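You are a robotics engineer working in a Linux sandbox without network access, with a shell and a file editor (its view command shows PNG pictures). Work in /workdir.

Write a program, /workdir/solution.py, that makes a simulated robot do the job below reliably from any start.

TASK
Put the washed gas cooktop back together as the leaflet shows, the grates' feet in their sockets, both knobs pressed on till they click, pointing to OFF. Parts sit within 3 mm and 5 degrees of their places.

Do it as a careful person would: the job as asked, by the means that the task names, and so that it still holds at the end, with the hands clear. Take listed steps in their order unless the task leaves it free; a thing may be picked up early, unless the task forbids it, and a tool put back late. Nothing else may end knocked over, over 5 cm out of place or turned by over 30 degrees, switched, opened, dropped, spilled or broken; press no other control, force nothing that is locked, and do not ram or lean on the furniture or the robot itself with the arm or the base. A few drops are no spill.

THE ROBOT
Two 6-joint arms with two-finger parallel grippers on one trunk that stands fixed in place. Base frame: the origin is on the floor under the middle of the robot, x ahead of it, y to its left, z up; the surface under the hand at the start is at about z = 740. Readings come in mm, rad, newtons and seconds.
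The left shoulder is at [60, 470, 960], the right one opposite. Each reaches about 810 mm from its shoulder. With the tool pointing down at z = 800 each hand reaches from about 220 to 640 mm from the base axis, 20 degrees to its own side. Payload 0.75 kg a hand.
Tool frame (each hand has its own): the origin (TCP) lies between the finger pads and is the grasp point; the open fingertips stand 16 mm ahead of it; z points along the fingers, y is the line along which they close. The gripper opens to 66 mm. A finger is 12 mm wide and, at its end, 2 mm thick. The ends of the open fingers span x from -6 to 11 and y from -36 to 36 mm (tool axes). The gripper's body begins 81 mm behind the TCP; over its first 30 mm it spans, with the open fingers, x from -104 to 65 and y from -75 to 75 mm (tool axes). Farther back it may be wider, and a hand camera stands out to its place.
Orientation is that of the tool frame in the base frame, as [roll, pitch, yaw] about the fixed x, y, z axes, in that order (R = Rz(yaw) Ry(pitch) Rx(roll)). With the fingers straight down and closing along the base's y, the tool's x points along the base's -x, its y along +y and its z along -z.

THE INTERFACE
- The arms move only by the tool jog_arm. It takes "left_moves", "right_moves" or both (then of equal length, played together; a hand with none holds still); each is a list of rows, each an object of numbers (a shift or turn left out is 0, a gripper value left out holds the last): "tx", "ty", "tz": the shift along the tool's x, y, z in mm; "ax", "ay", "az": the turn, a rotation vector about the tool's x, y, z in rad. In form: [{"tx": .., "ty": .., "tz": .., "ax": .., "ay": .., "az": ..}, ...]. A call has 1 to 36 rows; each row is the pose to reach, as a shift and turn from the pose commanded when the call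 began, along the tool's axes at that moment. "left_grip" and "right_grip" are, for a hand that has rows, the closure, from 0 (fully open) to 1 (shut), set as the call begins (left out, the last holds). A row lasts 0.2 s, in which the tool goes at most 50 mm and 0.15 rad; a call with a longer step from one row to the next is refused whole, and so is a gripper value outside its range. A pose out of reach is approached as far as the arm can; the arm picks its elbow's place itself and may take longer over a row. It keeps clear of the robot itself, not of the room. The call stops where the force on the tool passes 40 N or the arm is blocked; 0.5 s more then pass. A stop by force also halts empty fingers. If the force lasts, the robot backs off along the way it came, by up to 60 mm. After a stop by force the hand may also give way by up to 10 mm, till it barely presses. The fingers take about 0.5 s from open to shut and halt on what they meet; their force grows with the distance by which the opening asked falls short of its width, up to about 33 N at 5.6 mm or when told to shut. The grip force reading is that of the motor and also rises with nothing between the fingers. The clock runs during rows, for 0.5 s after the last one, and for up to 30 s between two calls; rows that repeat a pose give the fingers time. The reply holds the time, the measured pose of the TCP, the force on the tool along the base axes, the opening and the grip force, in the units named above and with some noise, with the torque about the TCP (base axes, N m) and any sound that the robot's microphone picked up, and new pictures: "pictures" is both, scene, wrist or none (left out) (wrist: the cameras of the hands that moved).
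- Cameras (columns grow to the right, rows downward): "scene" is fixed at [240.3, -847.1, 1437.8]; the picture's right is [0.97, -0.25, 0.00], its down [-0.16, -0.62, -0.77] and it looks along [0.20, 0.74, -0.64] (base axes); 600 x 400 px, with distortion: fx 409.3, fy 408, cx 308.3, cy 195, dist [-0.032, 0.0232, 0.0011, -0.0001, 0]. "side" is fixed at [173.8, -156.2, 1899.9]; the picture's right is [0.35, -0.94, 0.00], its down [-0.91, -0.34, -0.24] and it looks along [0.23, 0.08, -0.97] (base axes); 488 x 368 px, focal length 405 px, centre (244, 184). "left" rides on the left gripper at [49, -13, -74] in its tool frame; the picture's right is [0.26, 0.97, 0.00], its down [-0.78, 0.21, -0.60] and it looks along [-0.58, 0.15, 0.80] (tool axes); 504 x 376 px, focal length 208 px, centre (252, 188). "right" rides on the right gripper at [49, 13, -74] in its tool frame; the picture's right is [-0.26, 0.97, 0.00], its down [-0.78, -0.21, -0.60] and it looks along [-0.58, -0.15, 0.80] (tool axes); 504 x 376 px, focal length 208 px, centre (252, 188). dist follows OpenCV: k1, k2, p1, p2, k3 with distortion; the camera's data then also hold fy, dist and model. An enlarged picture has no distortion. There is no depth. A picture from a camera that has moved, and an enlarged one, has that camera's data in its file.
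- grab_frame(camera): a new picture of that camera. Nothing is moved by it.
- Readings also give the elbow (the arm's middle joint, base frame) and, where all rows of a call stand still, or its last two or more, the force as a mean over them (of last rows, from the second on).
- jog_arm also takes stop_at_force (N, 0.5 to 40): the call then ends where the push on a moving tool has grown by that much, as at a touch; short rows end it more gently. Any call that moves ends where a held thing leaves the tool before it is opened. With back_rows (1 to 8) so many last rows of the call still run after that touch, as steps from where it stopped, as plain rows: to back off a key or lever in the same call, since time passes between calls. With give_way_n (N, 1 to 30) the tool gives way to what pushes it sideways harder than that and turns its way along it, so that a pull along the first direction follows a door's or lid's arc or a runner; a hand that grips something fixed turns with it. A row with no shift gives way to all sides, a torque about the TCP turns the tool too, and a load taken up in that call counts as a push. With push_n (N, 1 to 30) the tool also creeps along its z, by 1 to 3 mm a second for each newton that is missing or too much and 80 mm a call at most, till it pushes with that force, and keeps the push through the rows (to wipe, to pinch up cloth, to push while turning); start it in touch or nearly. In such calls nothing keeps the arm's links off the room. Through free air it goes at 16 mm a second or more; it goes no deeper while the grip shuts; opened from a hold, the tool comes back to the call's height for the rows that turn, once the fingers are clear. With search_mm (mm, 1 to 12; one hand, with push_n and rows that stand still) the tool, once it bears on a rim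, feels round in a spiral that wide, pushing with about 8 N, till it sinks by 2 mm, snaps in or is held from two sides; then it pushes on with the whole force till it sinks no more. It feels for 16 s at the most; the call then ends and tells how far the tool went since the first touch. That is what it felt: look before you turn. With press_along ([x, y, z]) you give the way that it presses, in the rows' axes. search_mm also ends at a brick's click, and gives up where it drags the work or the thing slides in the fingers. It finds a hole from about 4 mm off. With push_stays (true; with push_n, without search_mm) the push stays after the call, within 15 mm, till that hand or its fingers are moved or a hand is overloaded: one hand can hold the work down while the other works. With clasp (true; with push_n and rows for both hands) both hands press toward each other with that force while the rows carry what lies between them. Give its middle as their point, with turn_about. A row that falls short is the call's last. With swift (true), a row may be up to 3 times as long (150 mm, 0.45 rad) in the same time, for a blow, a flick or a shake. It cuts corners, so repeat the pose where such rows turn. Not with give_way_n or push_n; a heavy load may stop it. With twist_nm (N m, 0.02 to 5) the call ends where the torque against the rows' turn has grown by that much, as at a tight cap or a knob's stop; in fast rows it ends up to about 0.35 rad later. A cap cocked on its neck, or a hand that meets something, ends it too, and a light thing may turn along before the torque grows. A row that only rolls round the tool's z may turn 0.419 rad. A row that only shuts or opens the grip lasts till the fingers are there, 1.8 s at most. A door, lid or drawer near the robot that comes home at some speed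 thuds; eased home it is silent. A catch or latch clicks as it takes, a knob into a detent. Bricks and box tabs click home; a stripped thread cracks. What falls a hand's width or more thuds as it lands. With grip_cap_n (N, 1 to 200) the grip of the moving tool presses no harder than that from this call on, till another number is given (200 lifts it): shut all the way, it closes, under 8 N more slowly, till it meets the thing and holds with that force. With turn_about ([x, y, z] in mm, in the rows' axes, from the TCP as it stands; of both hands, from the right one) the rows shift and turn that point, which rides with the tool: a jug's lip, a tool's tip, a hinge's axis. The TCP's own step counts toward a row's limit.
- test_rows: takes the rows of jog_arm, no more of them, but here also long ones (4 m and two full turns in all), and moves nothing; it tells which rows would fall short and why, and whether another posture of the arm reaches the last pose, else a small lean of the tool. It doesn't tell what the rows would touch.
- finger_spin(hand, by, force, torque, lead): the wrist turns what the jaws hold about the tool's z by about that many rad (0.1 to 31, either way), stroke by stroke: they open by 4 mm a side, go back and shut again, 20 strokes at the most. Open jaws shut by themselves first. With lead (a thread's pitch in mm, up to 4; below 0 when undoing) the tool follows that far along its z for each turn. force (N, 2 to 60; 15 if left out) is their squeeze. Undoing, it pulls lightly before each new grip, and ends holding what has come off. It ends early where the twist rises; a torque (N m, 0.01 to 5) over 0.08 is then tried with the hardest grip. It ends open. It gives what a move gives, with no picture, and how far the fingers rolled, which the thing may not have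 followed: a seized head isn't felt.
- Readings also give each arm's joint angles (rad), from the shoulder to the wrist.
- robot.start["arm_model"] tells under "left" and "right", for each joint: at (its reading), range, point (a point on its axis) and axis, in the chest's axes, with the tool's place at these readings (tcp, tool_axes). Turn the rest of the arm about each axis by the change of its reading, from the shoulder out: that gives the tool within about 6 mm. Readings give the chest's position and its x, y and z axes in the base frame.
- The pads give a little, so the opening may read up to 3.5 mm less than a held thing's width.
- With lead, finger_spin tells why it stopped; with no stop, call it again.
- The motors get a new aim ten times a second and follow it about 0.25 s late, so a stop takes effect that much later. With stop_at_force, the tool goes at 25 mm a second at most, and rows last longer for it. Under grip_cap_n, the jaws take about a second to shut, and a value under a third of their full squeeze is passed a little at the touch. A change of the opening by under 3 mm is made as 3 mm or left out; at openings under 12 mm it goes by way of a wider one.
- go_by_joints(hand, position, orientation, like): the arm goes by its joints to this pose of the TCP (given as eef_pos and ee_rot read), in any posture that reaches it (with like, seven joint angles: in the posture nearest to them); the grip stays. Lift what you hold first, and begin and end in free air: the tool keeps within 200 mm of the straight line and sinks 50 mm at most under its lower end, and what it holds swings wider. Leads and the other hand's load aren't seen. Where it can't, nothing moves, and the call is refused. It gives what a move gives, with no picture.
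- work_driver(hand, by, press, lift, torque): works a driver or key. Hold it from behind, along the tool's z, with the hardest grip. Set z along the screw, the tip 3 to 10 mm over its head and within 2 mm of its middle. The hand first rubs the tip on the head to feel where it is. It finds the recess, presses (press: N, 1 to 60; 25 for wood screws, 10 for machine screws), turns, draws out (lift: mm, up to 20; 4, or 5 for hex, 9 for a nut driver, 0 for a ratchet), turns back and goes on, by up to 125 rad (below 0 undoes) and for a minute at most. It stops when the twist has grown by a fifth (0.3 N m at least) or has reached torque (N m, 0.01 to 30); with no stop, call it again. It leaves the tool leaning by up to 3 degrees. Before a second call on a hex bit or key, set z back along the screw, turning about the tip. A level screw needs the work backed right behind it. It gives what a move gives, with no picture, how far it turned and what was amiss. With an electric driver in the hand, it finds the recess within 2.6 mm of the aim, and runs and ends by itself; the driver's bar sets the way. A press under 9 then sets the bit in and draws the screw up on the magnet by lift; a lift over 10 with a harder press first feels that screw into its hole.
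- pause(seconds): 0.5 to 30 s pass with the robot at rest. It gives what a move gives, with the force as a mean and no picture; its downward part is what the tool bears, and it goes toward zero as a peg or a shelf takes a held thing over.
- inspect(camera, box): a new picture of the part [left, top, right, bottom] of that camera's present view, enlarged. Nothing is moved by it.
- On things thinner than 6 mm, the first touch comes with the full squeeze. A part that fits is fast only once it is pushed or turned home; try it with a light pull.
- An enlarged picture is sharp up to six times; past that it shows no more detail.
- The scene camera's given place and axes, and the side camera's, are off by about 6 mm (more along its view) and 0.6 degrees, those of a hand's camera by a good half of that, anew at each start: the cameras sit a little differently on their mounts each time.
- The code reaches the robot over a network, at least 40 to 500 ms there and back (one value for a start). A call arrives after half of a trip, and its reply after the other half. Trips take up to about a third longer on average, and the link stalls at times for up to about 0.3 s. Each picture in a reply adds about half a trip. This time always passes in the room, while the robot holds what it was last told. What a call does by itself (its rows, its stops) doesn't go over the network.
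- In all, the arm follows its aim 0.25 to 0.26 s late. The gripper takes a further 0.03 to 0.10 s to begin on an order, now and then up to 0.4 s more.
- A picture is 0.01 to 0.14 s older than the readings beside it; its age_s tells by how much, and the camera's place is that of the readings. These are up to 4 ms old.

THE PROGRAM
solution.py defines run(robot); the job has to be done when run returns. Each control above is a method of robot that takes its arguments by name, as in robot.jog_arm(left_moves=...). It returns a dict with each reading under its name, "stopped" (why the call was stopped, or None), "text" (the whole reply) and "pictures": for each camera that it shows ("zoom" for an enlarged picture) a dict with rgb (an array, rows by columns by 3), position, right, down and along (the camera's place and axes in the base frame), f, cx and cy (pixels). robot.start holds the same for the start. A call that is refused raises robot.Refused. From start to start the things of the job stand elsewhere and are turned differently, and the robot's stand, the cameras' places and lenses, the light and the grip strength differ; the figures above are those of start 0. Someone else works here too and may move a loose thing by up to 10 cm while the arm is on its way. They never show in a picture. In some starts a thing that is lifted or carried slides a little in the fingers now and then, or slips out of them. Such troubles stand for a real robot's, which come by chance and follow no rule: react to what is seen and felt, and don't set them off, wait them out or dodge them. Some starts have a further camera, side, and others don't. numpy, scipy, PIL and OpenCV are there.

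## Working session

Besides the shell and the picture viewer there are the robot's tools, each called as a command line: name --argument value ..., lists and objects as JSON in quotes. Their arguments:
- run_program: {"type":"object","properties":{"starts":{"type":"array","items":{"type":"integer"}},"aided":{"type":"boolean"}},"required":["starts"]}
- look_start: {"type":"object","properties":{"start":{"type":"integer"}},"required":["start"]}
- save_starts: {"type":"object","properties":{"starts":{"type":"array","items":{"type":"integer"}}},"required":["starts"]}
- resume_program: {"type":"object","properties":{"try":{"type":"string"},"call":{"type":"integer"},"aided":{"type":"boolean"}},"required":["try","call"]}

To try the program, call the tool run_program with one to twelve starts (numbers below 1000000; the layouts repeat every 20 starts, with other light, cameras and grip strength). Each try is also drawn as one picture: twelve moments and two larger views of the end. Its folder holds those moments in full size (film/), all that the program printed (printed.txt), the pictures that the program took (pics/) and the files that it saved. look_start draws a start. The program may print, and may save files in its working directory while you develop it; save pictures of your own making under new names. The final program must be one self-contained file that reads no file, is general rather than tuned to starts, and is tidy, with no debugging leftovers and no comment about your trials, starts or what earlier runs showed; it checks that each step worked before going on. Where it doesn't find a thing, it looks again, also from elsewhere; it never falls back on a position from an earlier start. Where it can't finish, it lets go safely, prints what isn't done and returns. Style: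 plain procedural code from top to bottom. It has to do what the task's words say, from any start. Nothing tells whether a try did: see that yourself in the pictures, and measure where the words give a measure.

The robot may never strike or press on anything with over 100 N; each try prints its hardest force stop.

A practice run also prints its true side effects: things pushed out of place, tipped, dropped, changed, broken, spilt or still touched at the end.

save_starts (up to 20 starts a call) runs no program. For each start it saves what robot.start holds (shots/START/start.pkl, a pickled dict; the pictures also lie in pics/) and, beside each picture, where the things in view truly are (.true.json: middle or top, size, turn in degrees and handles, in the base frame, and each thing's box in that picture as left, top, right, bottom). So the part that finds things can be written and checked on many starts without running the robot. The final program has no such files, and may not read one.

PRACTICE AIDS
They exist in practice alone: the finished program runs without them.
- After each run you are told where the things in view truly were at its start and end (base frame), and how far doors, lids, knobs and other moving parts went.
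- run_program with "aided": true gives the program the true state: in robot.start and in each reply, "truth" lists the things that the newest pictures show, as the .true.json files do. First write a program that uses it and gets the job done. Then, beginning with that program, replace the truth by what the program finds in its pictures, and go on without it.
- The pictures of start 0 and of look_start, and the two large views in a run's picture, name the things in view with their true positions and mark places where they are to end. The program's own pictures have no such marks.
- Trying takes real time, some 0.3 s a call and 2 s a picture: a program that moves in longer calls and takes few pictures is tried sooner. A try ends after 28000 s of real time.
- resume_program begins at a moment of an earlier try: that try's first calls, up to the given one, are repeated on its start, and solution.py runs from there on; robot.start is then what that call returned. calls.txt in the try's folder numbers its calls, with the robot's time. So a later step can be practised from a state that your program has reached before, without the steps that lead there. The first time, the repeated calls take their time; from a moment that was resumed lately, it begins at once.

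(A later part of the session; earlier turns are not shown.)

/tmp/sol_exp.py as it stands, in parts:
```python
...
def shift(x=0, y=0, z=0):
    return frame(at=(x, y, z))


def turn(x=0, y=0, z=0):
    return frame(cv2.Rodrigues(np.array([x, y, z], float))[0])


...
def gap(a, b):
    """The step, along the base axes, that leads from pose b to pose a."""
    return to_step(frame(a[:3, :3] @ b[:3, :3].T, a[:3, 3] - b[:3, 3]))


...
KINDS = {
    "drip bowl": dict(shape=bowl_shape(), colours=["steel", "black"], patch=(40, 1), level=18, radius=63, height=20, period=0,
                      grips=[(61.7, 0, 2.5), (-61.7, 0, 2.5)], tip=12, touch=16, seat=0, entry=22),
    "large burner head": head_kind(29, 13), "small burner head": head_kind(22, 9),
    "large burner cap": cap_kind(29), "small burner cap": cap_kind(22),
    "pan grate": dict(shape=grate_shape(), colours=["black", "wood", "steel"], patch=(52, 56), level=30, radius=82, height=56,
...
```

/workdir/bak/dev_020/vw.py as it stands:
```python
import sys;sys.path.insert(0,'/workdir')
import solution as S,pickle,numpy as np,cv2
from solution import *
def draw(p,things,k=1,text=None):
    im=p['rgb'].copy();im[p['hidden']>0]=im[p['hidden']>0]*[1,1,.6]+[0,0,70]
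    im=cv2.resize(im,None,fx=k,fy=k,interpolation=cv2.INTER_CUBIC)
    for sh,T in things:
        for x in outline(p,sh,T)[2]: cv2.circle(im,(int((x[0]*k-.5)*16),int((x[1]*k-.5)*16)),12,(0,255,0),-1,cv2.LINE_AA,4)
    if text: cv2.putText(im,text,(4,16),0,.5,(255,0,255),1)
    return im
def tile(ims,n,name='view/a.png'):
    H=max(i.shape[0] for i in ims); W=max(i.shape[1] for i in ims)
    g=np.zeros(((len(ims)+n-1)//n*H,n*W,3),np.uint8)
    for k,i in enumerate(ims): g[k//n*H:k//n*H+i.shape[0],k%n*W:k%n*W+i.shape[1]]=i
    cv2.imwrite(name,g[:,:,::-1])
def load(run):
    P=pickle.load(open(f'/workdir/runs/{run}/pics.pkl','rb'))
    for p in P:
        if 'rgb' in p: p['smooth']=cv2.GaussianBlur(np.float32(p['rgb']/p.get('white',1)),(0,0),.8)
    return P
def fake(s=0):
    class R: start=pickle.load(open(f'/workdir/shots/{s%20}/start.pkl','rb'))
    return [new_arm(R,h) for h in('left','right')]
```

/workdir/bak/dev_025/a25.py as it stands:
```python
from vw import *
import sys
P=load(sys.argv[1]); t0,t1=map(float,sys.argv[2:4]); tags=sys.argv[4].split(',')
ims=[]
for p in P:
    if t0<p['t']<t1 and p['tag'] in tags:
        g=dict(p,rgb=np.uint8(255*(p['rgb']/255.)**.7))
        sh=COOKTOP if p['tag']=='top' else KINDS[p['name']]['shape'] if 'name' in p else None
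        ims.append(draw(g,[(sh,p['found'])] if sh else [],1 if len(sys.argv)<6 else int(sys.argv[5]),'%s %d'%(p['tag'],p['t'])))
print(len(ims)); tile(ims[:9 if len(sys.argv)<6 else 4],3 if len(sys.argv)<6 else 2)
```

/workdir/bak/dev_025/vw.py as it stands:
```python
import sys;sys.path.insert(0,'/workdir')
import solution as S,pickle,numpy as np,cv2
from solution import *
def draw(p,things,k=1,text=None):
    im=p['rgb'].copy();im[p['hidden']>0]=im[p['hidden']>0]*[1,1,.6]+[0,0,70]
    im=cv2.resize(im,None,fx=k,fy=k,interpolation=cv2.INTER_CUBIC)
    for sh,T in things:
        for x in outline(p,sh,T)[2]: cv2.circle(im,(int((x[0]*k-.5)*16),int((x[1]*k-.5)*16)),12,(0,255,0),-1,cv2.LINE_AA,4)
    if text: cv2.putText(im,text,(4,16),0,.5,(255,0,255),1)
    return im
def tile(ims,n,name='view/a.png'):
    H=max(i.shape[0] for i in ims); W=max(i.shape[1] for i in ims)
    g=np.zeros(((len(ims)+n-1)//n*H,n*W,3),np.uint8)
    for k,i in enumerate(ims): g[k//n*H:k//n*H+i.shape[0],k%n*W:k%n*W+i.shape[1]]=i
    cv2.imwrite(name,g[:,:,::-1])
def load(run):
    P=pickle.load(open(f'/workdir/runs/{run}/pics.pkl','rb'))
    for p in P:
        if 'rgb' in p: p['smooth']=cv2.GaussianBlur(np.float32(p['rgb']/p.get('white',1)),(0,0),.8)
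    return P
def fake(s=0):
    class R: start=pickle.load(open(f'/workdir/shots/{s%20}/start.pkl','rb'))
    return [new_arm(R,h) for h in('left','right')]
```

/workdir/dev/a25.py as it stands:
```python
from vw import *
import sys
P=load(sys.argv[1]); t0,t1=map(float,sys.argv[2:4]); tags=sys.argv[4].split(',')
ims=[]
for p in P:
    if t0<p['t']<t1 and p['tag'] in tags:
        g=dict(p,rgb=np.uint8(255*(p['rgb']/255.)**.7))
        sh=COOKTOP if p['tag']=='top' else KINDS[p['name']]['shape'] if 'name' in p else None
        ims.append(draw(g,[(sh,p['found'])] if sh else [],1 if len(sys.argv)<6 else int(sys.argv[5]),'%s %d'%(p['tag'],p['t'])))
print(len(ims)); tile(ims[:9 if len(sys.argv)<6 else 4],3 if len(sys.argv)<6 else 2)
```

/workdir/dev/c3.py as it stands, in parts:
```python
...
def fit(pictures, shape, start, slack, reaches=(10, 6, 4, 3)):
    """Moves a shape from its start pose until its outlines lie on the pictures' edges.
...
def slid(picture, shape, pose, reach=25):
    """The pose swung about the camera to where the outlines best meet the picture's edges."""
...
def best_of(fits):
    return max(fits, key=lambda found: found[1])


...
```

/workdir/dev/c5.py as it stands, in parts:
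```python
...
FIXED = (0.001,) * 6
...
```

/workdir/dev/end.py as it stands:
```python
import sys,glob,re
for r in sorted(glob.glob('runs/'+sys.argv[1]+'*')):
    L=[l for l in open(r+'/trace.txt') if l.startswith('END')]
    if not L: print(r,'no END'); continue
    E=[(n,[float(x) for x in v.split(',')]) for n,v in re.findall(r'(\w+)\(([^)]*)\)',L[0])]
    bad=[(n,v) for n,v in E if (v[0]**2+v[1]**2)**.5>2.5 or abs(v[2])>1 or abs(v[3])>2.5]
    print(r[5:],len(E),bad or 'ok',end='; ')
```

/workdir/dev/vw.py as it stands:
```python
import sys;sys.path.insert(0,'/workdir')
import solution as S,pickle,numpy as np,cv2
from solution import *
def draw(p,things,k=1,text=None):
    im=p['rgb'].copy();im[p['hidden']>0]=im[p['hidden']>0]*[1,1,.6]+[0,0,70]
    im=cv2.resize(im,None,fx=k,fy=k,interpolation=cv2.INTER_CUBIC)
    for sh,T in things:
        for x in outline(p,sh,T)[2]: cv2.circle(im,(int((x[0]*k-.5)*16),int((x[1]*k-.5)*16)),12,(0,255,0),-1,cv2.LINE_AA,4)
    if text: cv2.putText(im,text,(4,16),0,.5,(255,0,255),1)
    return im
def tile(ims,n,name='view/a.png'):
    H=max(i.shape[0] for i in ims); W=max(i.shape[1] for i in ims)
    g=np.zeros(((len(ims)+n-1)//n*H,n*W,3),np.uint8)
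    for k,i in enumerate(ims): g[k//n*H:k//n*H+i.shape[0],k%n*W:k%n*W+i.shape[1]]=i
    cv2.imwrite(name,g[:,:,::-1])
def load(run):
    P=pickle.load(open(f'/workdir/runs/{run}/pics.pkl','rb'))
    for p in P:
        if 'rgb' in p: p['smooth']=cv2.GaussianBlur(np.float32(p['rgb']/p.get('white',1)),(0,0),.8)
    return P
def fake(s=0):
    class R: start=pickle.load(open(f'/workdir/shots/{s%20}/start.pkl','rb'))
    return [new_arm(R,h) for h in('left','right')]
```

run_program --starts '[43,44,45,47,48,51,53,54,58,60,62,63]' --aided true

```text
start 43: the program ran to its end; ended at 1680 s after 613 calls; force stops 0; side effects: none; picture: runs/032_start43/film.png
truly, at the start (base frame, mm): gas cooktop middle [563.0, 23.0, 782.0], turned -91.0 degrees; drip bowl middle [387.0, 384.0, 750.0], turned -77.0 degrees; large burner head middle [374.0, -143.0, 753.0], turned -95.0 degrees; large burner cap middle [360.0, 83.0, 747.0], turned -95.0 degrees; pan grate middle [644.0, 404.0, 768.0], turned -125.0 degrees; drip bowl middle [435.0, -267.0, 750.0], turned -176.0 degrees; small burner head middle [381.0, 224.0, 753.0], turned 3.0 degrees; small burner cap middle [339.0, -48.0, 747.0], turned -69.0 degrees; pan grate middle [646.0, -324.0, 768.0], turned 121.0 degrees; burner knob middle [490.0, 530.0, 753.0], turned 43.0 degrees; burner knob middle [384.0, -472.0, 753.0], turned -79.0 degrees
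truly, at the end (base frame, mm): gas cooktop middle [563.0, 23.0, 782.0], turned -91.0 degrees; drip bowl middle [582.0, 122.0, 812.0], turned 168.0 degrees; large burner head middle [582.0, 123.0, 825.0], turned -48.0 degrees; large burner cap middle [582.0, 123.0, 839.0], turned -110.0 degrees; pan grate middle [582.0, 123.0, 830.0], turned 179.0 degrees; drip bowl middle [580.0, -78.0, 812.0], turned 122.0 degrees; small burner head middle [579.0, -77.0, 825.0], turned -35.0 degrees; small burner cap middle [579.0, -77.0, 839.0], turned -38.0 degrees; pan grate middle [579.0, -77.0, 830.0], turned 89.0 degrees; burner knob middle [455.0, 125.0, 817.0], turned -90.0 degrees; burner knob middle [452.0, -75.0, 817.0], turned -91.0 degrees
Trying again: the drip bowl has slipped out of the fingers.
Trying again: the small burner head has slipped out of the fingers.
Trying again: the pan grate is not where it was.
The cooktop is put together.

start 44: the program ran to its end; ended at 1175 s after 467 calls; force stops 0; side effects: none; picture: runs/032_start44/film.png
truly, at the start (base frame, mm): gas cooktop middle [533.0, 70.0, 782.0], turned -91.0 degrees; drip bowl middle [338.0, 355.0, 750.0], turned -90.0 degrees; large burner head middle [318.0, -101.0, 753.0], turned -95.0 degrees; large burner cap middle [280.0, 146.0, 747.0], turned 171.0 degrees; pan grate middle [520.0, 370.0, 768.0], turned -90.0 degrees; drip bowl middle [324.0, -283.0, 750.0], turned -100.0 degrees; small burner head middle [334.0, 467.0, 753.0], turned -119.0 degrees; small burner cap middle [310.0, -17.0, 747.0], turned 1.0 degrees; pan grate middle [574.0, -291.0, 768.0], turned -32.0 degrees; burner knob middle [559.0, 513.0, 753.0], turned -93.0 degrees; burner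 knob middle [311.0, -459.0, 753.0], turned -65.0 degrees
truly, at the end (base frame, mm): gas cooktop middle [533.0, 70.0, 782.0], turned -91.0 degrees; drip bowl middle [553.0, 170.0, 812.0], turned -178.0 degrees; large burner head middle [553.0, 169.0, 825.0], turned -59.0 degrees; large burner cap middle [553.0, 169.0, 839.0], turned -116.0 degrees; pan grate middle [553.0, 168.0, 830.0], turned -91.0 degrees; drip bowl middle [549.0, -29.0, 812.0], turned 168.0 degrees; small burner head middle [549.0, -30.0, 825.0], turned -131.0 degrees; small burner cap middle [549.0, -30.0, 839.0], turned -60.0 degrees; pan grate middle [549.0, -30.0, 830.0], turned -1.0 degrees; burner knob middle [426.0, 172.0, 817.0], turned -91.0 degrees; burner knob middle [422.0, -28.0, 817.0], turned -91.0 degrees
The cooktop is put together.

start 45: the program ran to its end; ended at 1444 s after 558 calls; force stops 0; side effects: none; picture: runs/032_start45/film.png
truly, at the start (base frame, mm): gas cooktop middle [586.0, -101.0, 782.0], turned -90.0 degrees; drip bowl middle [413.0, 269.0, 750.0], turned 21.0 degrees; large burner head middle [369.0, -278.0, 753.0], turned 139.0 degrees; large burner cap middle [334.0, -43.0, 747.0], turned 78.0 degrees; pan grate middle [631.0, 352.0, 768.0], turned 9.0 degrees; drip bowl middle [388.0, -452.0, 750.0], turned -82.0 degrees; small burner head middle [321.0, 38.0, 753.0], turned 9.0 degrees; small burner cap middle [339.0, -181.0, 747.0], turned -87.0 degrees; pan grate middle [679.0, -488.0, 768.0], turned -158.0 degrees; burner knob middle [558.0, 179.0, 753.0], turned -44.0 degrees; burner knob middle [510.0, -650.0, 753.0], turned -119.0 degrees
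truly, at the end (base frame, mm): gas cooktop middle [586.0, -101.0, 782.0], turned -90.0 degrees; drip bowl middle [604.0, 0.0, 812.0], turned -71.0 degrees; large burner head middle [604.0, -1.0, 825.0], turned -113.0 degrees; large burner cap middle [603.0, -1.0, 839.0], turned 157.0 degrees; pan grate middle [604.0, 0.0, 830.0], turned 0.0 degrees; drip bowl middle [605.0, -201.0, 812.0], turned 31.0 degrees; small burner head middle [605.0, -202.0, 825.0], turned -14.0 degrees; small burner cap middle [606.0, -202.0, 839.0], turned -148.0 degrees; pan grate middle [606.0, -201.0, 830.0], turned -90.0 degrees; burner knob middle [477.0, -2.0, 817.0], turned -90.0 degrees; burner knob middle [478.0, -202.0, 817.0], turned -90.0 degrees
Trying again: the pan grate has slipped out of the fingers.
Trying again: the pan grate has slipped out of the fingers.
The cooktop is put together.

start 47: the program ran to its end; ended at 1380 s after 498 calls; force stops 0; side effects: none; picture: runs/032_start47/film.png
truly, at the start (base frame, mm): gas cooktop middle [575.0, -48.0, 782.0], turned -83.0 degrees; drip bowl middle [393.0, 269.0, 750.0], turned -99.0 degrees; large burner head middle [313.0, -186.0, 753.0], turned -39.0 degrees; large burner cap middle [361.0, 15.0, 747.0], turned -79.0 degrees; pan grate middle [526.0, 448.0, 768.0], turned -83.0 degrees; drip bowl middle [417.0, -399.0, 750.0], turned 71.0 degrees; small burner head middle [361.0, 112.0, 753.0], turned 140.0 degrees; small burner cap middle [339.0, -58.0, 747.0], turned -84.0 degrees; pan grate middle [681.0, -377.0, 768.0], turned -102.0 degrees; burner knob middle [323.0, 412.0, 753.0], turned -29.0 degrees; burner knob middle [491.0, -556.0, 753.0], turned 6.0 degrees
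truly, at the end (base frame, mm): gas cooktop middle [575.0, -48.0, 782.0], turned -83.0 degrees; drip bowl middle [581.0, 52.0, 812.0], turned -19.0 degrees; large burner head middle [582.0, 53.0, 825.0], turned 6.0 degrees; large burner cap middle [582.0, 53.0, 839.0], turned -100.0 degrees; pan grate middle [581.0, 53.0, 830.0], turned -174.0 degrees; drip bowl middle [606.0, -145.0, 812.0], turned -162.0 degrees; small burner head middle [606.0, -145.0, 825.0], turned 120.0 degrees; small burner cap middle [606.0, -145.0, 839.0], turned -63.0 degrees; pan grate middle [606.0, -146.0, 830.0], turned -83.0 degrees; burner knob middle [455.0, 38.0, 817.0], turned -82.0 degrees; burner knob middle [479.0, -161.0, 817.0], turned -83.0 degrees
The cooktop is put together.

start 48: the program ran to its end; ended at 1319 s after 499 calls; force stops 0; side effects: none; picture: runs/032_start48/film.png
truly, at the start (base frame, mm): gas cooktop middle [507.0, 17.0, 782.0], turned -87.0 degrees; drip bowl middle [319.0, 316.0, 750.0], turned -81.0 degrees; large burner head middle [294.0, -122.0, 753.0], turned -80.0 degrees; large burner cap middle [290.0, 42.0, 747.0], turned -52.0 degrees; pan grate middle [577.0, 394.0, 768.0], turned -92.0 degrees; drip bowl middle [344.0, -369.0, 750.0], turned 23.0 degrees; small burner head middle [393.0, 447.0, 753.0], turned 104.0 degrees; small burner cap middle [303.0, -239.0, 747.0], turned -77.0 degrees; pan grate middle [672.0, -365.0, 768.0], turned -176.0 degrees; burner knob middle [322.0, 474.0, 753.0], turned -156.0 degrees; burner knob middle [317.0, -524.0, 753.0], turned 104.0 degrees
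truly, at the end (base frame, mm): gas cooktop middle [507.0, 17.0, 782.0], turned -87.0 degrees; drip bowl middle [519.0, 117.0, 812.0], turned -161.0 degrees; large burner head middle [520.0, 117.0, 825.0], turned -41.0 degrees; large burner cap middle [520.0, 117.0, 839.0], turned -17.0 degrees; pan grate middle [520.0, 117.0, 830.0], turned -87.0 degrees; drip bowl middle [531.0, -83.0, 812.0], turned 150.0 degrees; small burner head middle [530.0, -83.0, 825.0], turned -69.0 degrees; small burner cap middle [531.0, -82.0, 839.0], turned -133.0 degrees; pan grate middle [530.0, -83.0, 830.0], turned -177.0 degrees; burner knob middle [393.0, 110.0, 817.0], turned -87.0 degrees; burner knob middle [404.0, -89.0, 817.0], turned -86.0 degrees
Trying again: the drip bowl is not where it was.
The cooktop is put together.

start 51: the program ran to its end; ended at 1126 s after 445 calls; force stops 0; side effects: none; picture: runs/032_start51/film.png
truly, at the start (base frame, mm): gas cooktop middle [537.0, -8.0, 782.0], turned -99.0 degrees; drip bowl middle [323.0, 292.0, 750.0], turned -90.0 degrees; large burner head middle [317.0, -180.0, 753.0], turned -111.0 degrees; large burner cap middle [313.0, 80.0, 747.0], turned 1.0 degrees; pan grate middle [552.0, 351.0, 768.0], turned 35.0 degrees; drip bowl middle [363.0, -348.0, 750.0], turned -72.0 degrees; small burner head middle [299.0, 179.0, 753.0], turned 15.0 degrees; small burner cap middle [292.0, 9.0, 747.0], turned 175.0 degrees; pan grate middle [627.0, -381.0, 768.0], turned 110.0 degrees; burner knob middle [287.0, 505.0, 753.0], turned -13.0 degrees; burner knob middle [407.0, -471.0, 753.0], turned 101.0 degrees
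truly, at the end (base frame, mm): gas cooktop middle [537.0, -8.0, 782.0], turned -99.0 degrees; drip bowl middle [570.0, 87.0, 812.0], turned -13.0 degrees; large burner head middle [571.0, 88.0, 825.0], turned -114.0 degrees; large burner cap middle [571.0, 88.0, 839.0], turned 67.0 degrees; pan grate middle [570.0, 88.0, 830.0], turned 81.0 degrees; drip bowl middle [539.0, -111.0, 812.0], turned -150.0 degrees; small burner head middle [540.0, -110.0, 825.0], turned -56.0 degrees; small burner cap middle [540.0, -110.0, 839.0], turned 134.0 degrees; pan grate middle [541.0, -110.0, 830.0], turned 171.0 degrees; burner knob middle [445.0, 107.0, 817.0], turned -99.0 degrees; burner knob middle [414.0, -91.0, 817.0], turned -98.0 degrees
Trying again: the drip bowl is not where it was.
The cooktop is put together.

start 53: the program ran to its end; ended at 1313 s after 539 calls; force stops 0; side effects: none; picture: runs/032_start53/film.png
truly, at the start (base frame, mm): gas cooktop middle [532.0, -59.0, 782.0], turned -84.0 degrees; drip bowl middle [320.0, 243.0, 750.0], turned 88.0 degrees; large burner head middle [293.0, -241.0, 753.0], turned -92.0 degrees; large burner cap middle [319.0, 76.0, 747.0], turned 106.0 degrees; pan grate middle [543.0, 343.0, 768.0], turned 62.0 degrees; drip bowl middle [372.0, -359.0, 750.0], turned -88.0 degrees; small burner head middle [373.0, 366.0, 753.0], turned -93.0 degrees; small burner cap middle [319.0, -137.0, 747.0], turned -6.0 degrees; pan grate middle [562.0, -403.0, 768.0], turned -5.0 degrees; burner knob middle [359.0, 434.0, 753.0], turned 169.0 degrees; burner knob middle [343.0, -512.0, 753.0], turned 71.0 degrees
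truly, at the end (base frame, mm): gas cooktop middle [532.0, -59.0, 782.0], turned -84.0 degrees; drip bowl middle [540.0, 42.0, 812.0], turned 175.0 degrees; large burner head middle [540.0, 42.0, 825.0], turned -145.0 degrees; large burner cap middle [541.0, 42.0, 839.0], turned 83.0 degrees; pan grate middle [540.0, 41.0, 830.0], turned 96.0 degrees; drip bowl middle [560.0, -157.0, 812.0], turned -146.0 degrees; small burner head middle [560.0, -157.0, 825.0], turned -167.0 degrees; small burner cap middle [560.0, -157.0, 839.0], turned -63.0 degrees; pan grate middle [561.0, -156.0, 830.0], turned 6.0 degrees; burner knob middle [413.0, 29.0, 817.0], turned -83.0 degrees; burner knob middle [435.0, -170.0, 817.0], turned -84.0 degrees
Trying again: the large burner head is not where it was.
Trying again: the small burner head has slipped out of the fingers.
The cooktop is put together.

start 54: the program ran to its end; ended at 1415 s after 512 calls; force stops 0; side effects: none; picture: runs/032_start54/film.png
truly, at the start (base frame, mm): gas cooktop middle [586.0, 24.0, 782.0], turned -92.0 degrees; drip bowl middle [396.0, 343.0, 750.0], turned -135.0 degrees; large burner head middle [350.0, -139.0, 753.0], turned -94.0 degrees; large burner cap middle [326.0, 60.0, 747.0], turned 7.0 degrees; pan grate middle [619.0, 394.0, 768.0], turned -137.0 degrees; drip bowl middle [413.0, -328.0, 750.0], turned -68.0 degrees; small burner head middle [392.0, 176.0, 753.0], turned -147.0 degrees; small burner cap middle [332.0, -59.0, 747.0], turned 20.0 degrees; pan grate middle [648.0, -307.0, 768.0], turned -88.0 degrees; burner knob middle [357.0, 544.0, 753.0], turned -95.0 degrees; burner knob middle [367.0, -448.0, 753.0], turned -12.0 degrees
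truly, at the end (base frame, mm): gas cooktop middle [586.0, 24.0, 782.0], turned -92.0 degrees; drip bowl middle [607.0, 123.0, 812.0], turned -65.0 degrees; large burner head middle [607.0, 123.0, 825.0], turned -49.0 degrees; large burner cap middle [607.0, 123.0, 839.0], turned -9.0 degrees; pan grate middle [607.0, 123.0, 830.0], turned 178.0 degrees; drip bowl middle [600.0, -77.0, 812.0], turned 40.0 degrees; small burner head middle [600.0, -75.0, 825.0], turned -138.0 degrees; small burner cap middle [600.0, -75.0, 839.0], turned 51.0 degrees; pan grate middle [601.0, -76.0, 830.0], turned -92.0 degrees; burner knob middle [480.0, 128.0, 817.0], turned -91.0 degrees; burner knob middle [473.0, -72.0, 817.0], turned -92.0 degrees
Trying again: the drip bowl has slipped out of the fingers.
The cooktop is put together.

start 58: the program ran to its end; ended at 1277 s after 500 calls; force stops 0; side effects: none; picture: runs/032_start58/film.png
truly, at the start (base frame, mm): gas cooktop middle [555.0, 35.0, 782.0], turned -90.0 degrees; drip bowl middle [371.0, 353.0, 750.0], turned 160.0 degrees; large burner head middle [340.0, -73.0, 753.0], turned -136.0 degrees; large burner cap middle [358.0, 143.0, 747.0], turned 94.0 degrees; pan grate middle [723.0, 363.0, 768.0], turned 176.0 degrees; drip bowl middle [419.0, -314.0, 750.0], turned -92.0 degrees; small burner head middle [308.0, 225.0, 753.0], turned 178.0 degrees; small burner cap middle [361.0, 21.0, 747.0], turned 61.0 degrees; pan grate middle [652.0, -365.0, 768.0], turned -30.0 degrees; burner knob middle [577.0, 342.0, 753.0], turned 160.0 degrees; burner knob middle [395.0, -454.0, 753.0], turned -56.0 degrees
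truly, at the end (base frame, mm): gas cooktop middle [555.0, 35.0, 782.0], turned -90.0 degrees; drip bowl middle [574.0, 134.0, 812.0], turned 41.0 degrees; large burner head middle [574.0, 135.0, 825.0], turned -104.0 degrees; large burner cap middle [573.0, 136.0, 839.0], turned 63.0 degrees; pan grate middle [573.0, 135.0, 830.0], turned 179.0 degrees; drip bowl middle [572.0, -66.0, 812.0], turned -169.0 degrees; small burner head middle [572.0, -65.0, 825.0], turned 91.0 degrees; small burner cap middle [572.0, -65.0, 839.0], turned 77.0 degrees; pan grate middle [572.0, -65.0, 830.0], turned 0.0 degrees; burner knob middle [447.0, 136.0, 817.0], turned -90.0 degrees; burner knob middle [445.0, -64.0, 817.0], turned -90.0 degrees
Trying again: the pan grate is not where it was.
The cooktop is put together.

start 60: the program ran to its end; ended at 1278 s after 479 calls; force stops 0; side effects: none; picture: runs/032_start60/film.png
truly, at the start (base frame, mm): gas cooktop middle [512.0, -3.0, 782.0], turned -90.0 degrees; drip bowl middle [353.0, 293.0, 750.0], turned 105.0 degrees; large burner head middle [318.0, -144.0, 753.0], turned 168.0 degrees; large burner cap middle [293.0, 59.0, 747.0], turned 57.0 degrees; pan grate middle [653.0, 339.0, 768.0], turned 66.0 degrees; drip bowl middle [374.0, -361.0, 750.0], turned -105.0 degrees; small burner head middle [328.0, 161.0, 753.0], turned -77.0 degrees; small burner cap middle [249.0, -59.0, 747.0], turned 134.0 degrees; pan grate middle [615.0, -345.0, 768.0], turned 164.0 degrees; burner knob middle [520.0, 501.0, 753.0], turned 80.0 degrees; burner knob middle [420.0, -483.0, 753.0], turned 20.0 degrees
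truly, at the end (base frame, mm): gas cooktop middle [512.0, -3.0, 782.0], turned -90.0 degrees; drip bowl middle [529.0, 99.0, 812.0], turned 169.0 degrees; large burner head middle [529.0, 98.0, 825.0], turned -150.0 degrees; large burner cap middle [529.0, 98.0, 839.0], turned 102.0 degrees; pan grate middle [530.0, 98.0, 830.0], turned 0.0 degrees; drip bowl middle [530.0, -102.0, 812.0], turned 177.0 degrees; small burner head middle [532.0, -102.0, 825.0], turned -104.0 degrees; small burner cap middle [532.0, -102.0, 839.0], turned 31.0 degrees; pan grate middle [530.0, -101.0, 830.0], turned -179.0 degrees; burner knob middle [402.0, 97.0, 817.0], turned -90.0 degrees; burner knob middle [404.0, -103.0, 817.0], turned -89.0 degrees
The cooktop is put together.

start 62: the program ran to its end; ended at 1275 s after 470 calls; force stops 0; side effects: none; picture: runs/032_start62/film.png
truly, at the start (base frame, mm): gas cooktop middle [541.0, -60.0, 782.0], turned -93.0 degrees; drip bowl middle [375.0, 264.0, 750.0], turned -73.0 degrees; large burner head middle [327.0, -175.0, 753.0], turned -83.0 degrees; large burner cap middle [293.0, 33.0, 747.0], turned -103.0 degrees; pan grate middle [595.0, 303.0, 768.0], turned -69.0 degrees; drip bowl middle [334.0, -366.0, 750.0], turned -105.0 degrees; small burner head middle [317.0, 136.0, 753.0], turned -17.0 degrees; small burner cap middle [333.0, -94.0, 747.0], turned 111.0 degrees; pan grate middle [579.0, -451.0, 768.0], turned 67.0 degrees; burner knob middle [379.0, 490.0, 753.0], turned 91.0 degrees; burner knob middle [406.0, -527.0, 753.0], turned -43.0 degrees
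truly, at the end (base frame, mm): gas cooktop middle [541.0, -60.0, 782.0], turned -93.0 degrees; drip bowl middle [566.0, 38.0, 812.0], turned 28.0 degrees; large burner head middle [565.0, 38.0, 825.0], turned -26.0 degrees; large burner cap middle [566.0, 38.0, 839.0], turned -34.0 degrees; pan grate middle [565.0, 39.0, 830.0], turned -93.0 degrees; drip bowl middle [553.0, -162.0, 812.0], turned 172.0 degrees; small burner head middle [553.0, -161.0, 825.0], turned -72.0 degrees; small burner cap middle [553.0, -161.0, 839.0], turned 109.0 degrees; pan grate middle [552.0, -161.0, 830.0], turned 87.0 degrees; burner knob middle [438.0, 46.0, 817.0], turned -94.0 degrees; burner knob middle [426.0, -154.0, 817.0], turned -93.0 degrees
Trying again: the drip bowl is not where it was.
Trying again: the pan grate has slipped out of the fingers.
The cooktop is put together.

start 63: the program ran to its end; ended at 1211 s after 470 calls; force stops 0; side effects: none; picture: runs/032_start63/film.png
truly, at the start (base frame, mm): gas cooktop middle [563.0, 23.0, 782.0], turned -91.0 degrees; drip bowl middle [387.0, 384.0, 750.0], turned -77.0 degrees; large burner head middle [374.0, -143.0, 753.0], turned -95.0 degrees; large burner cap middle [360.0, 83.0, 747.0], turned -95.0 degrees; pan grate middle [644.0, 404.0, 768.0], turned -125.0 degrees; drip bowl middle [435.0, -268.0, 750.0], turned -176.0 degrees; small burner head middle [381.0, 224.0, 753.0], turned 3.0 degrees; small burner cap middle [339.0, -48.0, 747.0], turned -69.0 degrees; pan grate middle [646.0, -324.0, 768.0], turned 121.0 degrees; burner knob middle [490.0, 530.0, 753.0], turned 43.0 degrees; burner knob middle [384.0, -472.0, 753.0], turned -79.0 degrees
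truly, at the end (base frame, mm): gas cooktop middle [563.0, 23.0, 782.0], turned -91.0 degrees; drip bowl middle [582.0, 123.0, 812.0], turned 167.0 degrees; large burner head middle [583.0, 123.0, 825.0], turned -41.0 degrees; large burner cap middle [583.0, 123.0, 839.0], turned -112.0 degrees; pan grate middle [583.0, 123.0, 830.0], turned 179.0 degrees; drip bowl middle [580.0, -78.0, 812.0], turned 122.0 degrees; small burner head middle [580.0, -77.0, 825.0], turned 43.0 degrees; small burner cap middle [580.0, -78.0, 839.0], turned -41.0 degrees; pan grate middle [579.0, -77.0, 830.0], turned 179.0 degrees; burner knob middle [456.0, 125.0, 817.0], turned -91.0 degrees; burner knob middle [452.0, -75.0, 817.0], turned -91.0 degrees
Trying again: the burner knob is not where it was.
The cooktop is put together.
```

```bash
cd /workdir; python3 dev/end.py 032; echo; python3 dev/st.py 032 | cut -c1-210
```

```text
032_start43 10 ok; 032_start44 10 ok; 032_start45 10 ok; 032_start47 10 ok; 032_start48 10 ok; 032_start51 10 ok; 032_start53 10 ok; 032_start54 10 ok; 032_start58 10 ok; 032_start60 10 ok; 032_start62 10 ok; 032_start63 10 ok; 
43 drip bowl l l c1 l10 seat t134 tries 2 held 0.29 top 0.64 ! 376 [] stopped in row 6 (left hand): the held thing left the tool; t TROUBLE the drip bowl has slipped out of the fingers 375.8
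43 drip bowl l l c0 l18 seat t549 top 0.00
43 drip bowl r r c1 l18 seat t629 top 0.00
43 small burner head r l c10 l6 set down t815 ! 854 [] stopped in row 9 (left hand): the held thing left the tool; t TROUBLE the small burner head has slipped out of the fingers 854.0
43 pan grate r r c4 l34 seat t1313 look [0.31] TROUBLE the pan grate is not where it was 1327.1
44 drip bowl r r c3 l18 seat t270 top 0.00
44 large burner cap l l c1 l10 seat t603 look [0.97, 0.85, 0.66]
44 small burner cap r r c3 l22 seat t696 look [0.94, 0.95, 0.69]
45 drip bowl l l c9 l38 seat t143 held 0.54
45 drip bowl r r c1 l6 seat t249 top 0.69
45 pan grate l l c11 l42 seat t700 held 0.36 ! 769 [] stopped in row 6 (left hand): the held thing left the tool; t TROUBLE the pan grate has slipped out of the fingers 768.7
45 pan grate l r c8 l42 seat t798 lift 31.31
45 pan grate r r c1 l14 seat t962 ! 1001 [] stopped in row 8 (right hand): the held thing left the tool; TROUBLE the pan grate has slipped out of the fingers 1001.0
47 drip bowl r r c1 l14 seat t244 held 0.19
47 small burner head r r c2 l26 seat t577 grip [0.7, 0.4, 1.9, 43.2]
48 drip bowl l l c0 l2 seat t132 top 0.68
48 drip bowl r r c1 l6 seat t239 look [0.97, 0.1] TROUBLE the drip bowl is not where it was 256.4
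48 drip bowl r r c1 l6 seat t322 top 0.66
48 large burner head l l c1 l22 seat t426 grip [-1.8, 1.3, -2.1, 57.7]
51 drip bowl l l c2 l14 seat t126 look [0.98, 0.07] TROUBLE the drip bowl is not where it was 145.5
53 drip bowl l l c2 l14 seat t160 top 0.00
53 large burner head l r c10 l2 set down t361 look [0.97, 0.0] TROUBLE the large burner head is not where it was 372.1
53 small burner head r r c0 l14 seat t643 ! 685 [] stopped in row 8 (right hand): the held thing left the tool;  TROUBLE the small burner head has slipped out of the fingers 684.6
54 drip bowl r r c3 l22 seat t263 ! 305 [] stopped in row 6 (right hand): the held thing left the tool;  TROUBLE the drip bowl has slipped out of the fingers 305.4
54 drip bowl r r c3 l22 seat t329 held 0.32
58 drip bowl l l c1 l6 seat t128 top 0.58
58 drip bowl r r c2 l18 seat t236 top 0.00
58 pan grate l l c42 l26 pull t744 look [1.0, 0.13] TROUBLE the pan grate is not where it was 764.6
60 drip bowl l l c0 l6 seat t168 top 0.00
60 large burner cap l l c0 l14 seat t608 look [0.82, 0.82, 0.64]
60 small burner cap r r c2 l22 seat t693 look [0.84, 0.86, 0.66]
62 drip bowl l l c3 l22 seat t142 look [0.98, 0.07] TROUBLE the drip bowl is not where it was 157.4
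62 drip bowl l l c4 l18 seat t180 top 0.00
62 large burner cap l l c3 l26 seat t592 look [0.82, 0.76, 0.58] held 0.53
62 pan grate l l c2 l26 seat t785 ! 824 [] stopped in row 8 (left hand): the held thing left the tool; t TROUBLE the pan grate has slipped out of the fingers 823.9
63 drip bowl l l c1 l10 seat t129 held 0.50 top 0.66
63 drip bowl r r c1 l18 seat t228 top 0.00
63 burner knob l l c3 l2 seat t942 look [1.0, 0.09] TROUBLE the burner knob is not where it was 960.0
```

```bash
cd /workdir && awk '/^drip bowl left/{c++} c>=1{print} /^drip bowl right/{exit}' runs/032_start43/trace.txt | grep -v "    top" | cut -c1-150 | head -70
```

```text
drip bowl left left 1.25 10.0 (-61.7, 0, 2.5) seat t 134.1
    look 0.81 [ 2.6  1.8 -0.5] [0.  0.2 0. ]
    look 0.94 [ 0.2 -0.3  0.3] [0.1 0.2 0. ]
    look 0.96 [ 0.  -0.1 -0.6] [-0.   0.1  0. ]
  grip [ 0.4 -0.8 -1.2] 1.8
    held 0.23 0.96 [ 3.6 -1.2 -0.7] [-0.2 -0.1  0. ] 1.8
  lift 57.38 [-0.1 40.4 10.8 -0.9 -0.7 -4.8]
    held 0.68 0.87 [ 0.3 -0.2  0.5] [ 0.6  0.2 -0.1] 1.8
    held 0.2 0.52 [-3.5 -1.9  0.3] [  1.8 -12.2  -0.6] 1.8
    held 0.17 0.45 1.8
  at [ -8.  -15.  111.4] [-0.6  0.6 -0. ] [-6.1  3.7 -1.6]
    held 0.14 0.44 1.8
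  at [-2.6 -4.8 55.4] [ 0.3 -0.1  0.1] [ 1.6 -1.   1.6]
    held 0.17 0.53 [-4.  -2.8 -1.9] [  2.4 -12.9  -0.8] 1.8
    held 0.15 0.49 1.6
  at [-3.5 -1.3 48.6] [-0.3  0.5  0.2] [ 0.6 -0.1 -4.9]
    held 0.24 0.61 [ 2.6 -0.8  5.2] [ 0.3  2.6 -0. ] 1.9
    held 0.24 0.34 1.6
  at [-0.7  0.2 25.4] [-0.3 -0.1  0. ] [ 5.  -2.3 -5.7]
    held 0.25 0.33 1.8
  at [ 0.2 -1.3 60.6] [-1.   0.3 -0.3] [ 1.3 -1.7 -3.1]
    held 0.24 0.48 1.9
  at [ 0.5 -0.2 30.1] [-0.5  0.3 -0.3] [ 1.2 -1.5  2.2]
    held 0.3 0.64 [0.7 0.  4. ] [-0.9 -0.3  0.2] 1.8
    held 0.25 0.48 1.6
  at [-0.  -0.2 27.8] [-0.2  0.5 -0.2] [ 6.  -3.3 -3.6]
    held 0.2 0.29 1.6
  at [ 0.8 -1.9 61.2] [-1.   0.9 -0.3] [ 0.7 -0.9 -4.6]
    held 0.19 0.52 [-3.3 -2.5 -0.3] [ 2.3 -9.5 -0.7] 1.8
    held 0.15 0.47 1.8
  at [-1.1 -1.5 49.2] [-1.2  0.8 -0.6] [ 0.6 -0.6 -3.8]
   ! 376 [] stopped in row 6 (left hand): the held thing left the tool; the commanded pose is now the measured one
TROUBLE the drip bowl has slipped out of the fingers 375.8
  anchor False [-0.8 -1.5 -3.3  0.  -0.9  0.5]
    lying drip bowl [64. 67. 51.] [582.9 117.6 801.2] 0.79 ['steel', 'steel', 'steel']
    seen drip bowl 740.0 0.89 0.59 [ 427.2 -262.8  748.6] 10.42 steel
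    seen drip bowl 740.0 0.91 0.6 [ 426.9 -262.5  748.6] 17.84 steel
    seen drip bowl 740.0 0.87 0.74 [ 423.5 -267.2  751.3] 8.35 steel
    seen drip bowl 740.0 0.84 0.65 [ 429.3 -276.5  740.8] -3.63 steel
    seen drip bowl 740.0 0.85 1.0 [ 430.5 -259.2  749.3] -16.38 steel
    seen drip bowl 740.0 0.82 1.0 [ 432.9 -270.3  740. ] 10.95 steel
    seen drip bowl 740.0 0.76 1.0 [ 432.6 -273.   739.5] -9.24 steel
    seen drip bowl 740.0 0.89 0.44 [ 431.1 -272.5  740. ] 0.29 steel
    lying drip bowl [61. 63. 60.] [582.6 117.6 801.8] 0.8 ['steel', 'steel', 'steel']
drip bowl left left 0.44 18.0 (61.7, 0, 2.5) seat t 549.1
    look 0.82 [-0.2 -0.2 -0.8] [-0.1  0.1 -0. ]
    look 0.87 [ 0.1 -0.3 -0.1] [ 0.1 -0.1 -0. ]
    look 0.98 [0.2 0.  0.3] [ 0.1 -0.3 -0. ]
  grip [ 0.2 -0.5 -0.5] 1.8
    held 0.31 0.77 [ 0.3  1.1 -1. ] [ 0.2 -0.  -0.1] 1.8
  lift 49.63 [ 0.1 50.6 23.6 -0.6 -8.8 -1.6]
    held 0.45 0.82 [0.3 0.  1.4] [-0.3  0.3  0.1] 1.8
    held 0.83 0.82 1.8
  at [-4.   1.9 49.4] [ 0.7  0.7 -0.8] [ 1.9 -1.4 -4.3]
    held 0.98 0.99 1.8
  at [-0.3  0.6 28.6] [0.1 0.1 0.1] [-1.2  0.8  1.5]
    held 0.7 0.76 1.8
  at [-1.1 -0.6 -0.5] [-0.2  0.4  0. ] [-5.2  2.2  1.3]
  placed 0.79 [-0.9 -0.9 -0.5] [ 0. -0. -0.]
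drip bowl right right 1.26 18.0 (-61.7, 0, 2.5) seat t 628.6
```

```bash
cd /workdir && python3 dev/a25.py 032_start43 160 290 held
```

```text
11
```

View /workdir/view/a.png

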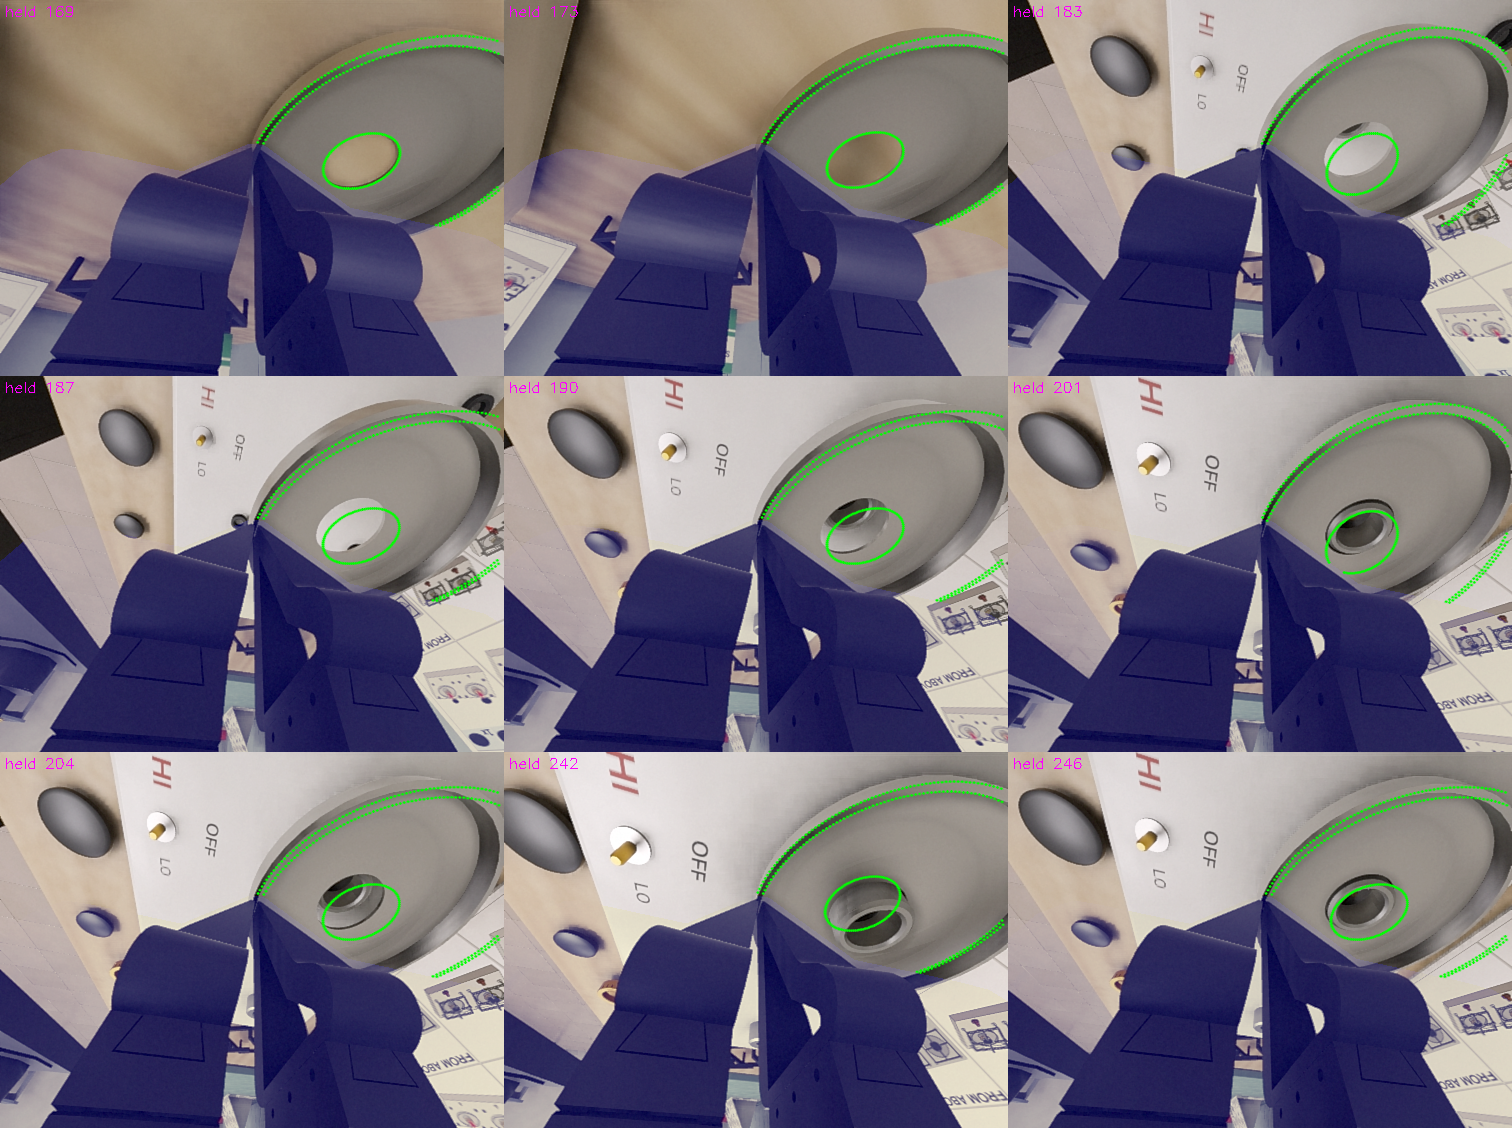

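```bash
cd /workdir && cat > dev/a33.py <<'EOF'
from vw import *
import sys,glob,time
def wide(pics,shape,old):
    slack=(3,1,3,0.04,0.15,0.04)
    starts=[slid(pics[-1],shape,shift(4,0,8)@turn(x,y)@shift(-4,0,-8)@old) for x,y in [(0,0),(0,-.2),(0,.2),(0,-.45),(0,.45)]]
    a=best_of(fit(pics,shape,s,slack) for s in starts)
    side=np.sign(old[1,3])
    starts=[shift(4,0,8+z)@turn(x*side,y)@shift(-4,0,-8)@old for x,y,z in product((0.07,0.15,0.25),(0,-.15,.15),(0,5))]
    b=best_of(fit(pics,shape,s,(3,3,4,.08,.1,.04)) for s in starts)
    return a,b
for r in sys.argv[1:]:
    for p in load(r):
        if p['tag']=='held' and p['name'] in('drip bowl','pan grate'):
            T=p['tool']; q=dict(p,pose=inv(T)@p['pose']); old=inv(T)@p['old']; sh=KINDS[p['name']]['shape']
            s0=fit([q],sh,inv(T)@p['found'],FIXED,(3,))[1]
            if s0<.65:
                a,b=wide([q],sh,old); c=inv(old)@[4,0,8,1]
                print(r[-7:],round(p['t']),p['name'][-5:],'%.2f'%s0,*['| %.2f %s %s'%(s,(x@c)[:3]-[4,0,8],np.degrees(gap(x,old)[3:])) for x,s in (a,b)])
EOF
python3 dev/a33.py 032_start43 032_start47 032_start54 032_start45 027_start65 027_start40
```

```text
start43 184  bowl 0.53 | 0.53 [ 0.9 -1.2 -2.7] [  1.8 -12.2  -0.2] | 0.59 [ 0.4  1.6 15.1] [ 1.4 -1.6  0.5]
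start43 187  bowl 0.15 | 0.46 [ 1.6 -3.6  3.3] [ 2.3  3.2 -0.7] | 0.58 [ 0.3  2.3 16.7] [ 0.5 -2.4  0.2]
start43 190  bowl 0.14 | 0.45 [ 0.8 -2.3  5.4] [ 3.5  0.6 -0.9] | 0.86 [1.4 0.1 6. ] [ 4.8 -3.9 -0.4]
start43 202  bowl 0.54 | 0.55 [-0.2 -1.8 -5.6] [  2.4 -12.9  -1.1] | 0.58 [-0.1  0.1  9.8] [ 2.3  1.5 -0.1]
start43 205  bowl 0.14 | 0.69 [ 1.4 -0.9  3.9] [ 5.  -2.5 -0.6] | 0.91 [1.2 0.2 6.3] [ 4.7 -4.  -0.5]
start43 243  bowl 0.60 | 0.60 [ 1.5 -0.7  5.3] [ 0.2  2.6 -0.2] | 0.54 [1.  0.1 7.5] [-0.1  0.7 -0.1]
start43 246  bowl 0.23 | 0.53 [ 1.4 -2.5  3. ] [ 2.8 -0.2 -1.3] | 0.85 [1.5 0.2 6. ] [ 5.1 -0.1  0.3]
start43 252  bowl 0.25 | 0.45 [-0.9 -0.8 -0.7] [  0.2 -12.5   0.1] | 0.83 [1.2 0.2 6.2] [ 4.6 -0.2 -0.4]
start43 266  bowl 0.24 | 0.48 [ 2.6 -2.5  3. ] [ 2.4 -0.6 -0.4] | 0.90 [0.9 0.1 6.1] [ 4.4 -0.2 -0.6]
start43 304  bowl 0.21 | 0.59 [ 0.1 -1.  -1.5] [ 1.5 -9.1 -0.2] | 0.86 [1.3 0.1 6.1] [ 4.8 -1.  -0.1]
start43 309  bowl 0.20 | 0.43 [-0.4 -1.  -1.4] [  0.8 -13.9   0.3] | 0.83 [1.5 0.2 6.3] [ 4.8 -1.3 -0.1]
start43 324  bowl 0.52 | 0.53 [-0.6 -1.6 -3.6] [ 2.3 -9.5 -0.9] | 0.90 [ 1.2 -0.   5.9] [ 4.3 -1.4 -0.2]
start43 328  bowl 0.12 | 0.84 [1.1 0.1 6.2] [ 4.4 -1.5 -0.4] | 0.87 [1.  0.2 6.4] [ 4.3 -1.5 -0.5]
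start47 236  bowl 0.53 | 0.67 [0.1 0.1 0.8] [ 1.3  0.5 -0.4] | 0.57 [-0.1  0.7  5.1] [-2.9 -0.3 -1. ]
start47 298  bowl 0.24 | 0.56 [1.5 3.7 0.9] [-4.2  1.6 -0.2] | 0.57 [0.7 0.2 6. ] [-8.6 -0.2  0. ]
start47 305  bowl 0.27 | 0.48 [ 3.4 -1.   6.4] [0.2 4.5 0.2] | 0.60 [ 0.9 -2.5 13.9] [-0.7  0.8 -0.7]
start47 330  bowl 0.41 | 0.54 [1.2 1.7 1.3] [-4.7  2.5  1.4] | 0.58 [ 0.2 -1.1  9.6] [-3.4 -0.6  0.3]
start47 381  bowl 0.07 | 0.27 [-3.1  2.7 -2.9] [ -0.6 -16.2  -1.9] | 0.25 [-1.3 -0.4  7.4] [-1.2 -8.2 -0.4]
start54 377  bowl 0.11 | 0.44 [4.8 4.3 0.9] [-2.1  6.6  1.1] | 0.55 [ 1.   2.7 -0.3] [-4.6 -3.7  0.6]
start54 383  bowl 0.05 | 0.47 [ 5.9 -1.2  5.7] [0.7 5.8 1.1] | 0.55 [1.5 2.  0.1] [-3.  -5.2 -0.2]
start54 402  bowl 0.59 | 0.60 [2.1 0.  7.5] [-3.5  1.7  1.5] | 0.54 [ 2.2 -0.8  8. ] [-4.9  3.3 -0.1]
start45 188  bowl 0.54 | 0.56 [ 3.5 -0.1  4.1] [ 1.3  2.3 -0.1] | 0.58 [-0.1 -4.  -1.9] [ 4.5 -5.7  0.1]
start45 752 grate 0.58 | 0.61 [ 4.4 -0.4  2.9] [-3.7  0.3  1.9] | 0.58 [-0.9 -0.8  8. ] [-4.5  0.8  2.3]
start45 760 grate 0.09 | 0.41 [10.2  3.2  3.6] [-3.6  4.5 -0.9] | 0.58 [-0.2 -0.7  7.6] [-4.3  0.5  2.4]
start65 279  bowl 0.59 | 0.60 [-2.8  1.4  2. ] [-3.   3.1 -2.9] | 0.44 [-1.   2.3 11.1] [ 2.8 -5.8 -1.5]
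start65 336  bowl 0.61 | 0.54 [ 0.8 -0.1  1.4] [ 1.7  1.5 -1.7] | 0.57 [1.2 0.2 0.7] [-1.3  3.  -0.3]
start65 399  bowl 0.41 | 0.54 [-0.7  0.5  0.3] [ 0.  -1.4 -0.9] | 0.62 [ 2.2 -0.7 -1.2] [-0.8  2.2 -0.5]
start40 224  bowl 0.64 | 0.64 [0.2 0.1 2.4] [ 2.7  0.8 -0.1] | 0.58 [0.2 0.3 3.2] [-0.5  3.1  0.1]
start40 827 grate 0.27 | 0.55 [2.7 0.8 1.8] [ 2.4  1.  -0.7] | 0.90 [1.2 0.  5.6] [ 2.2  0.1 -0.6]
```

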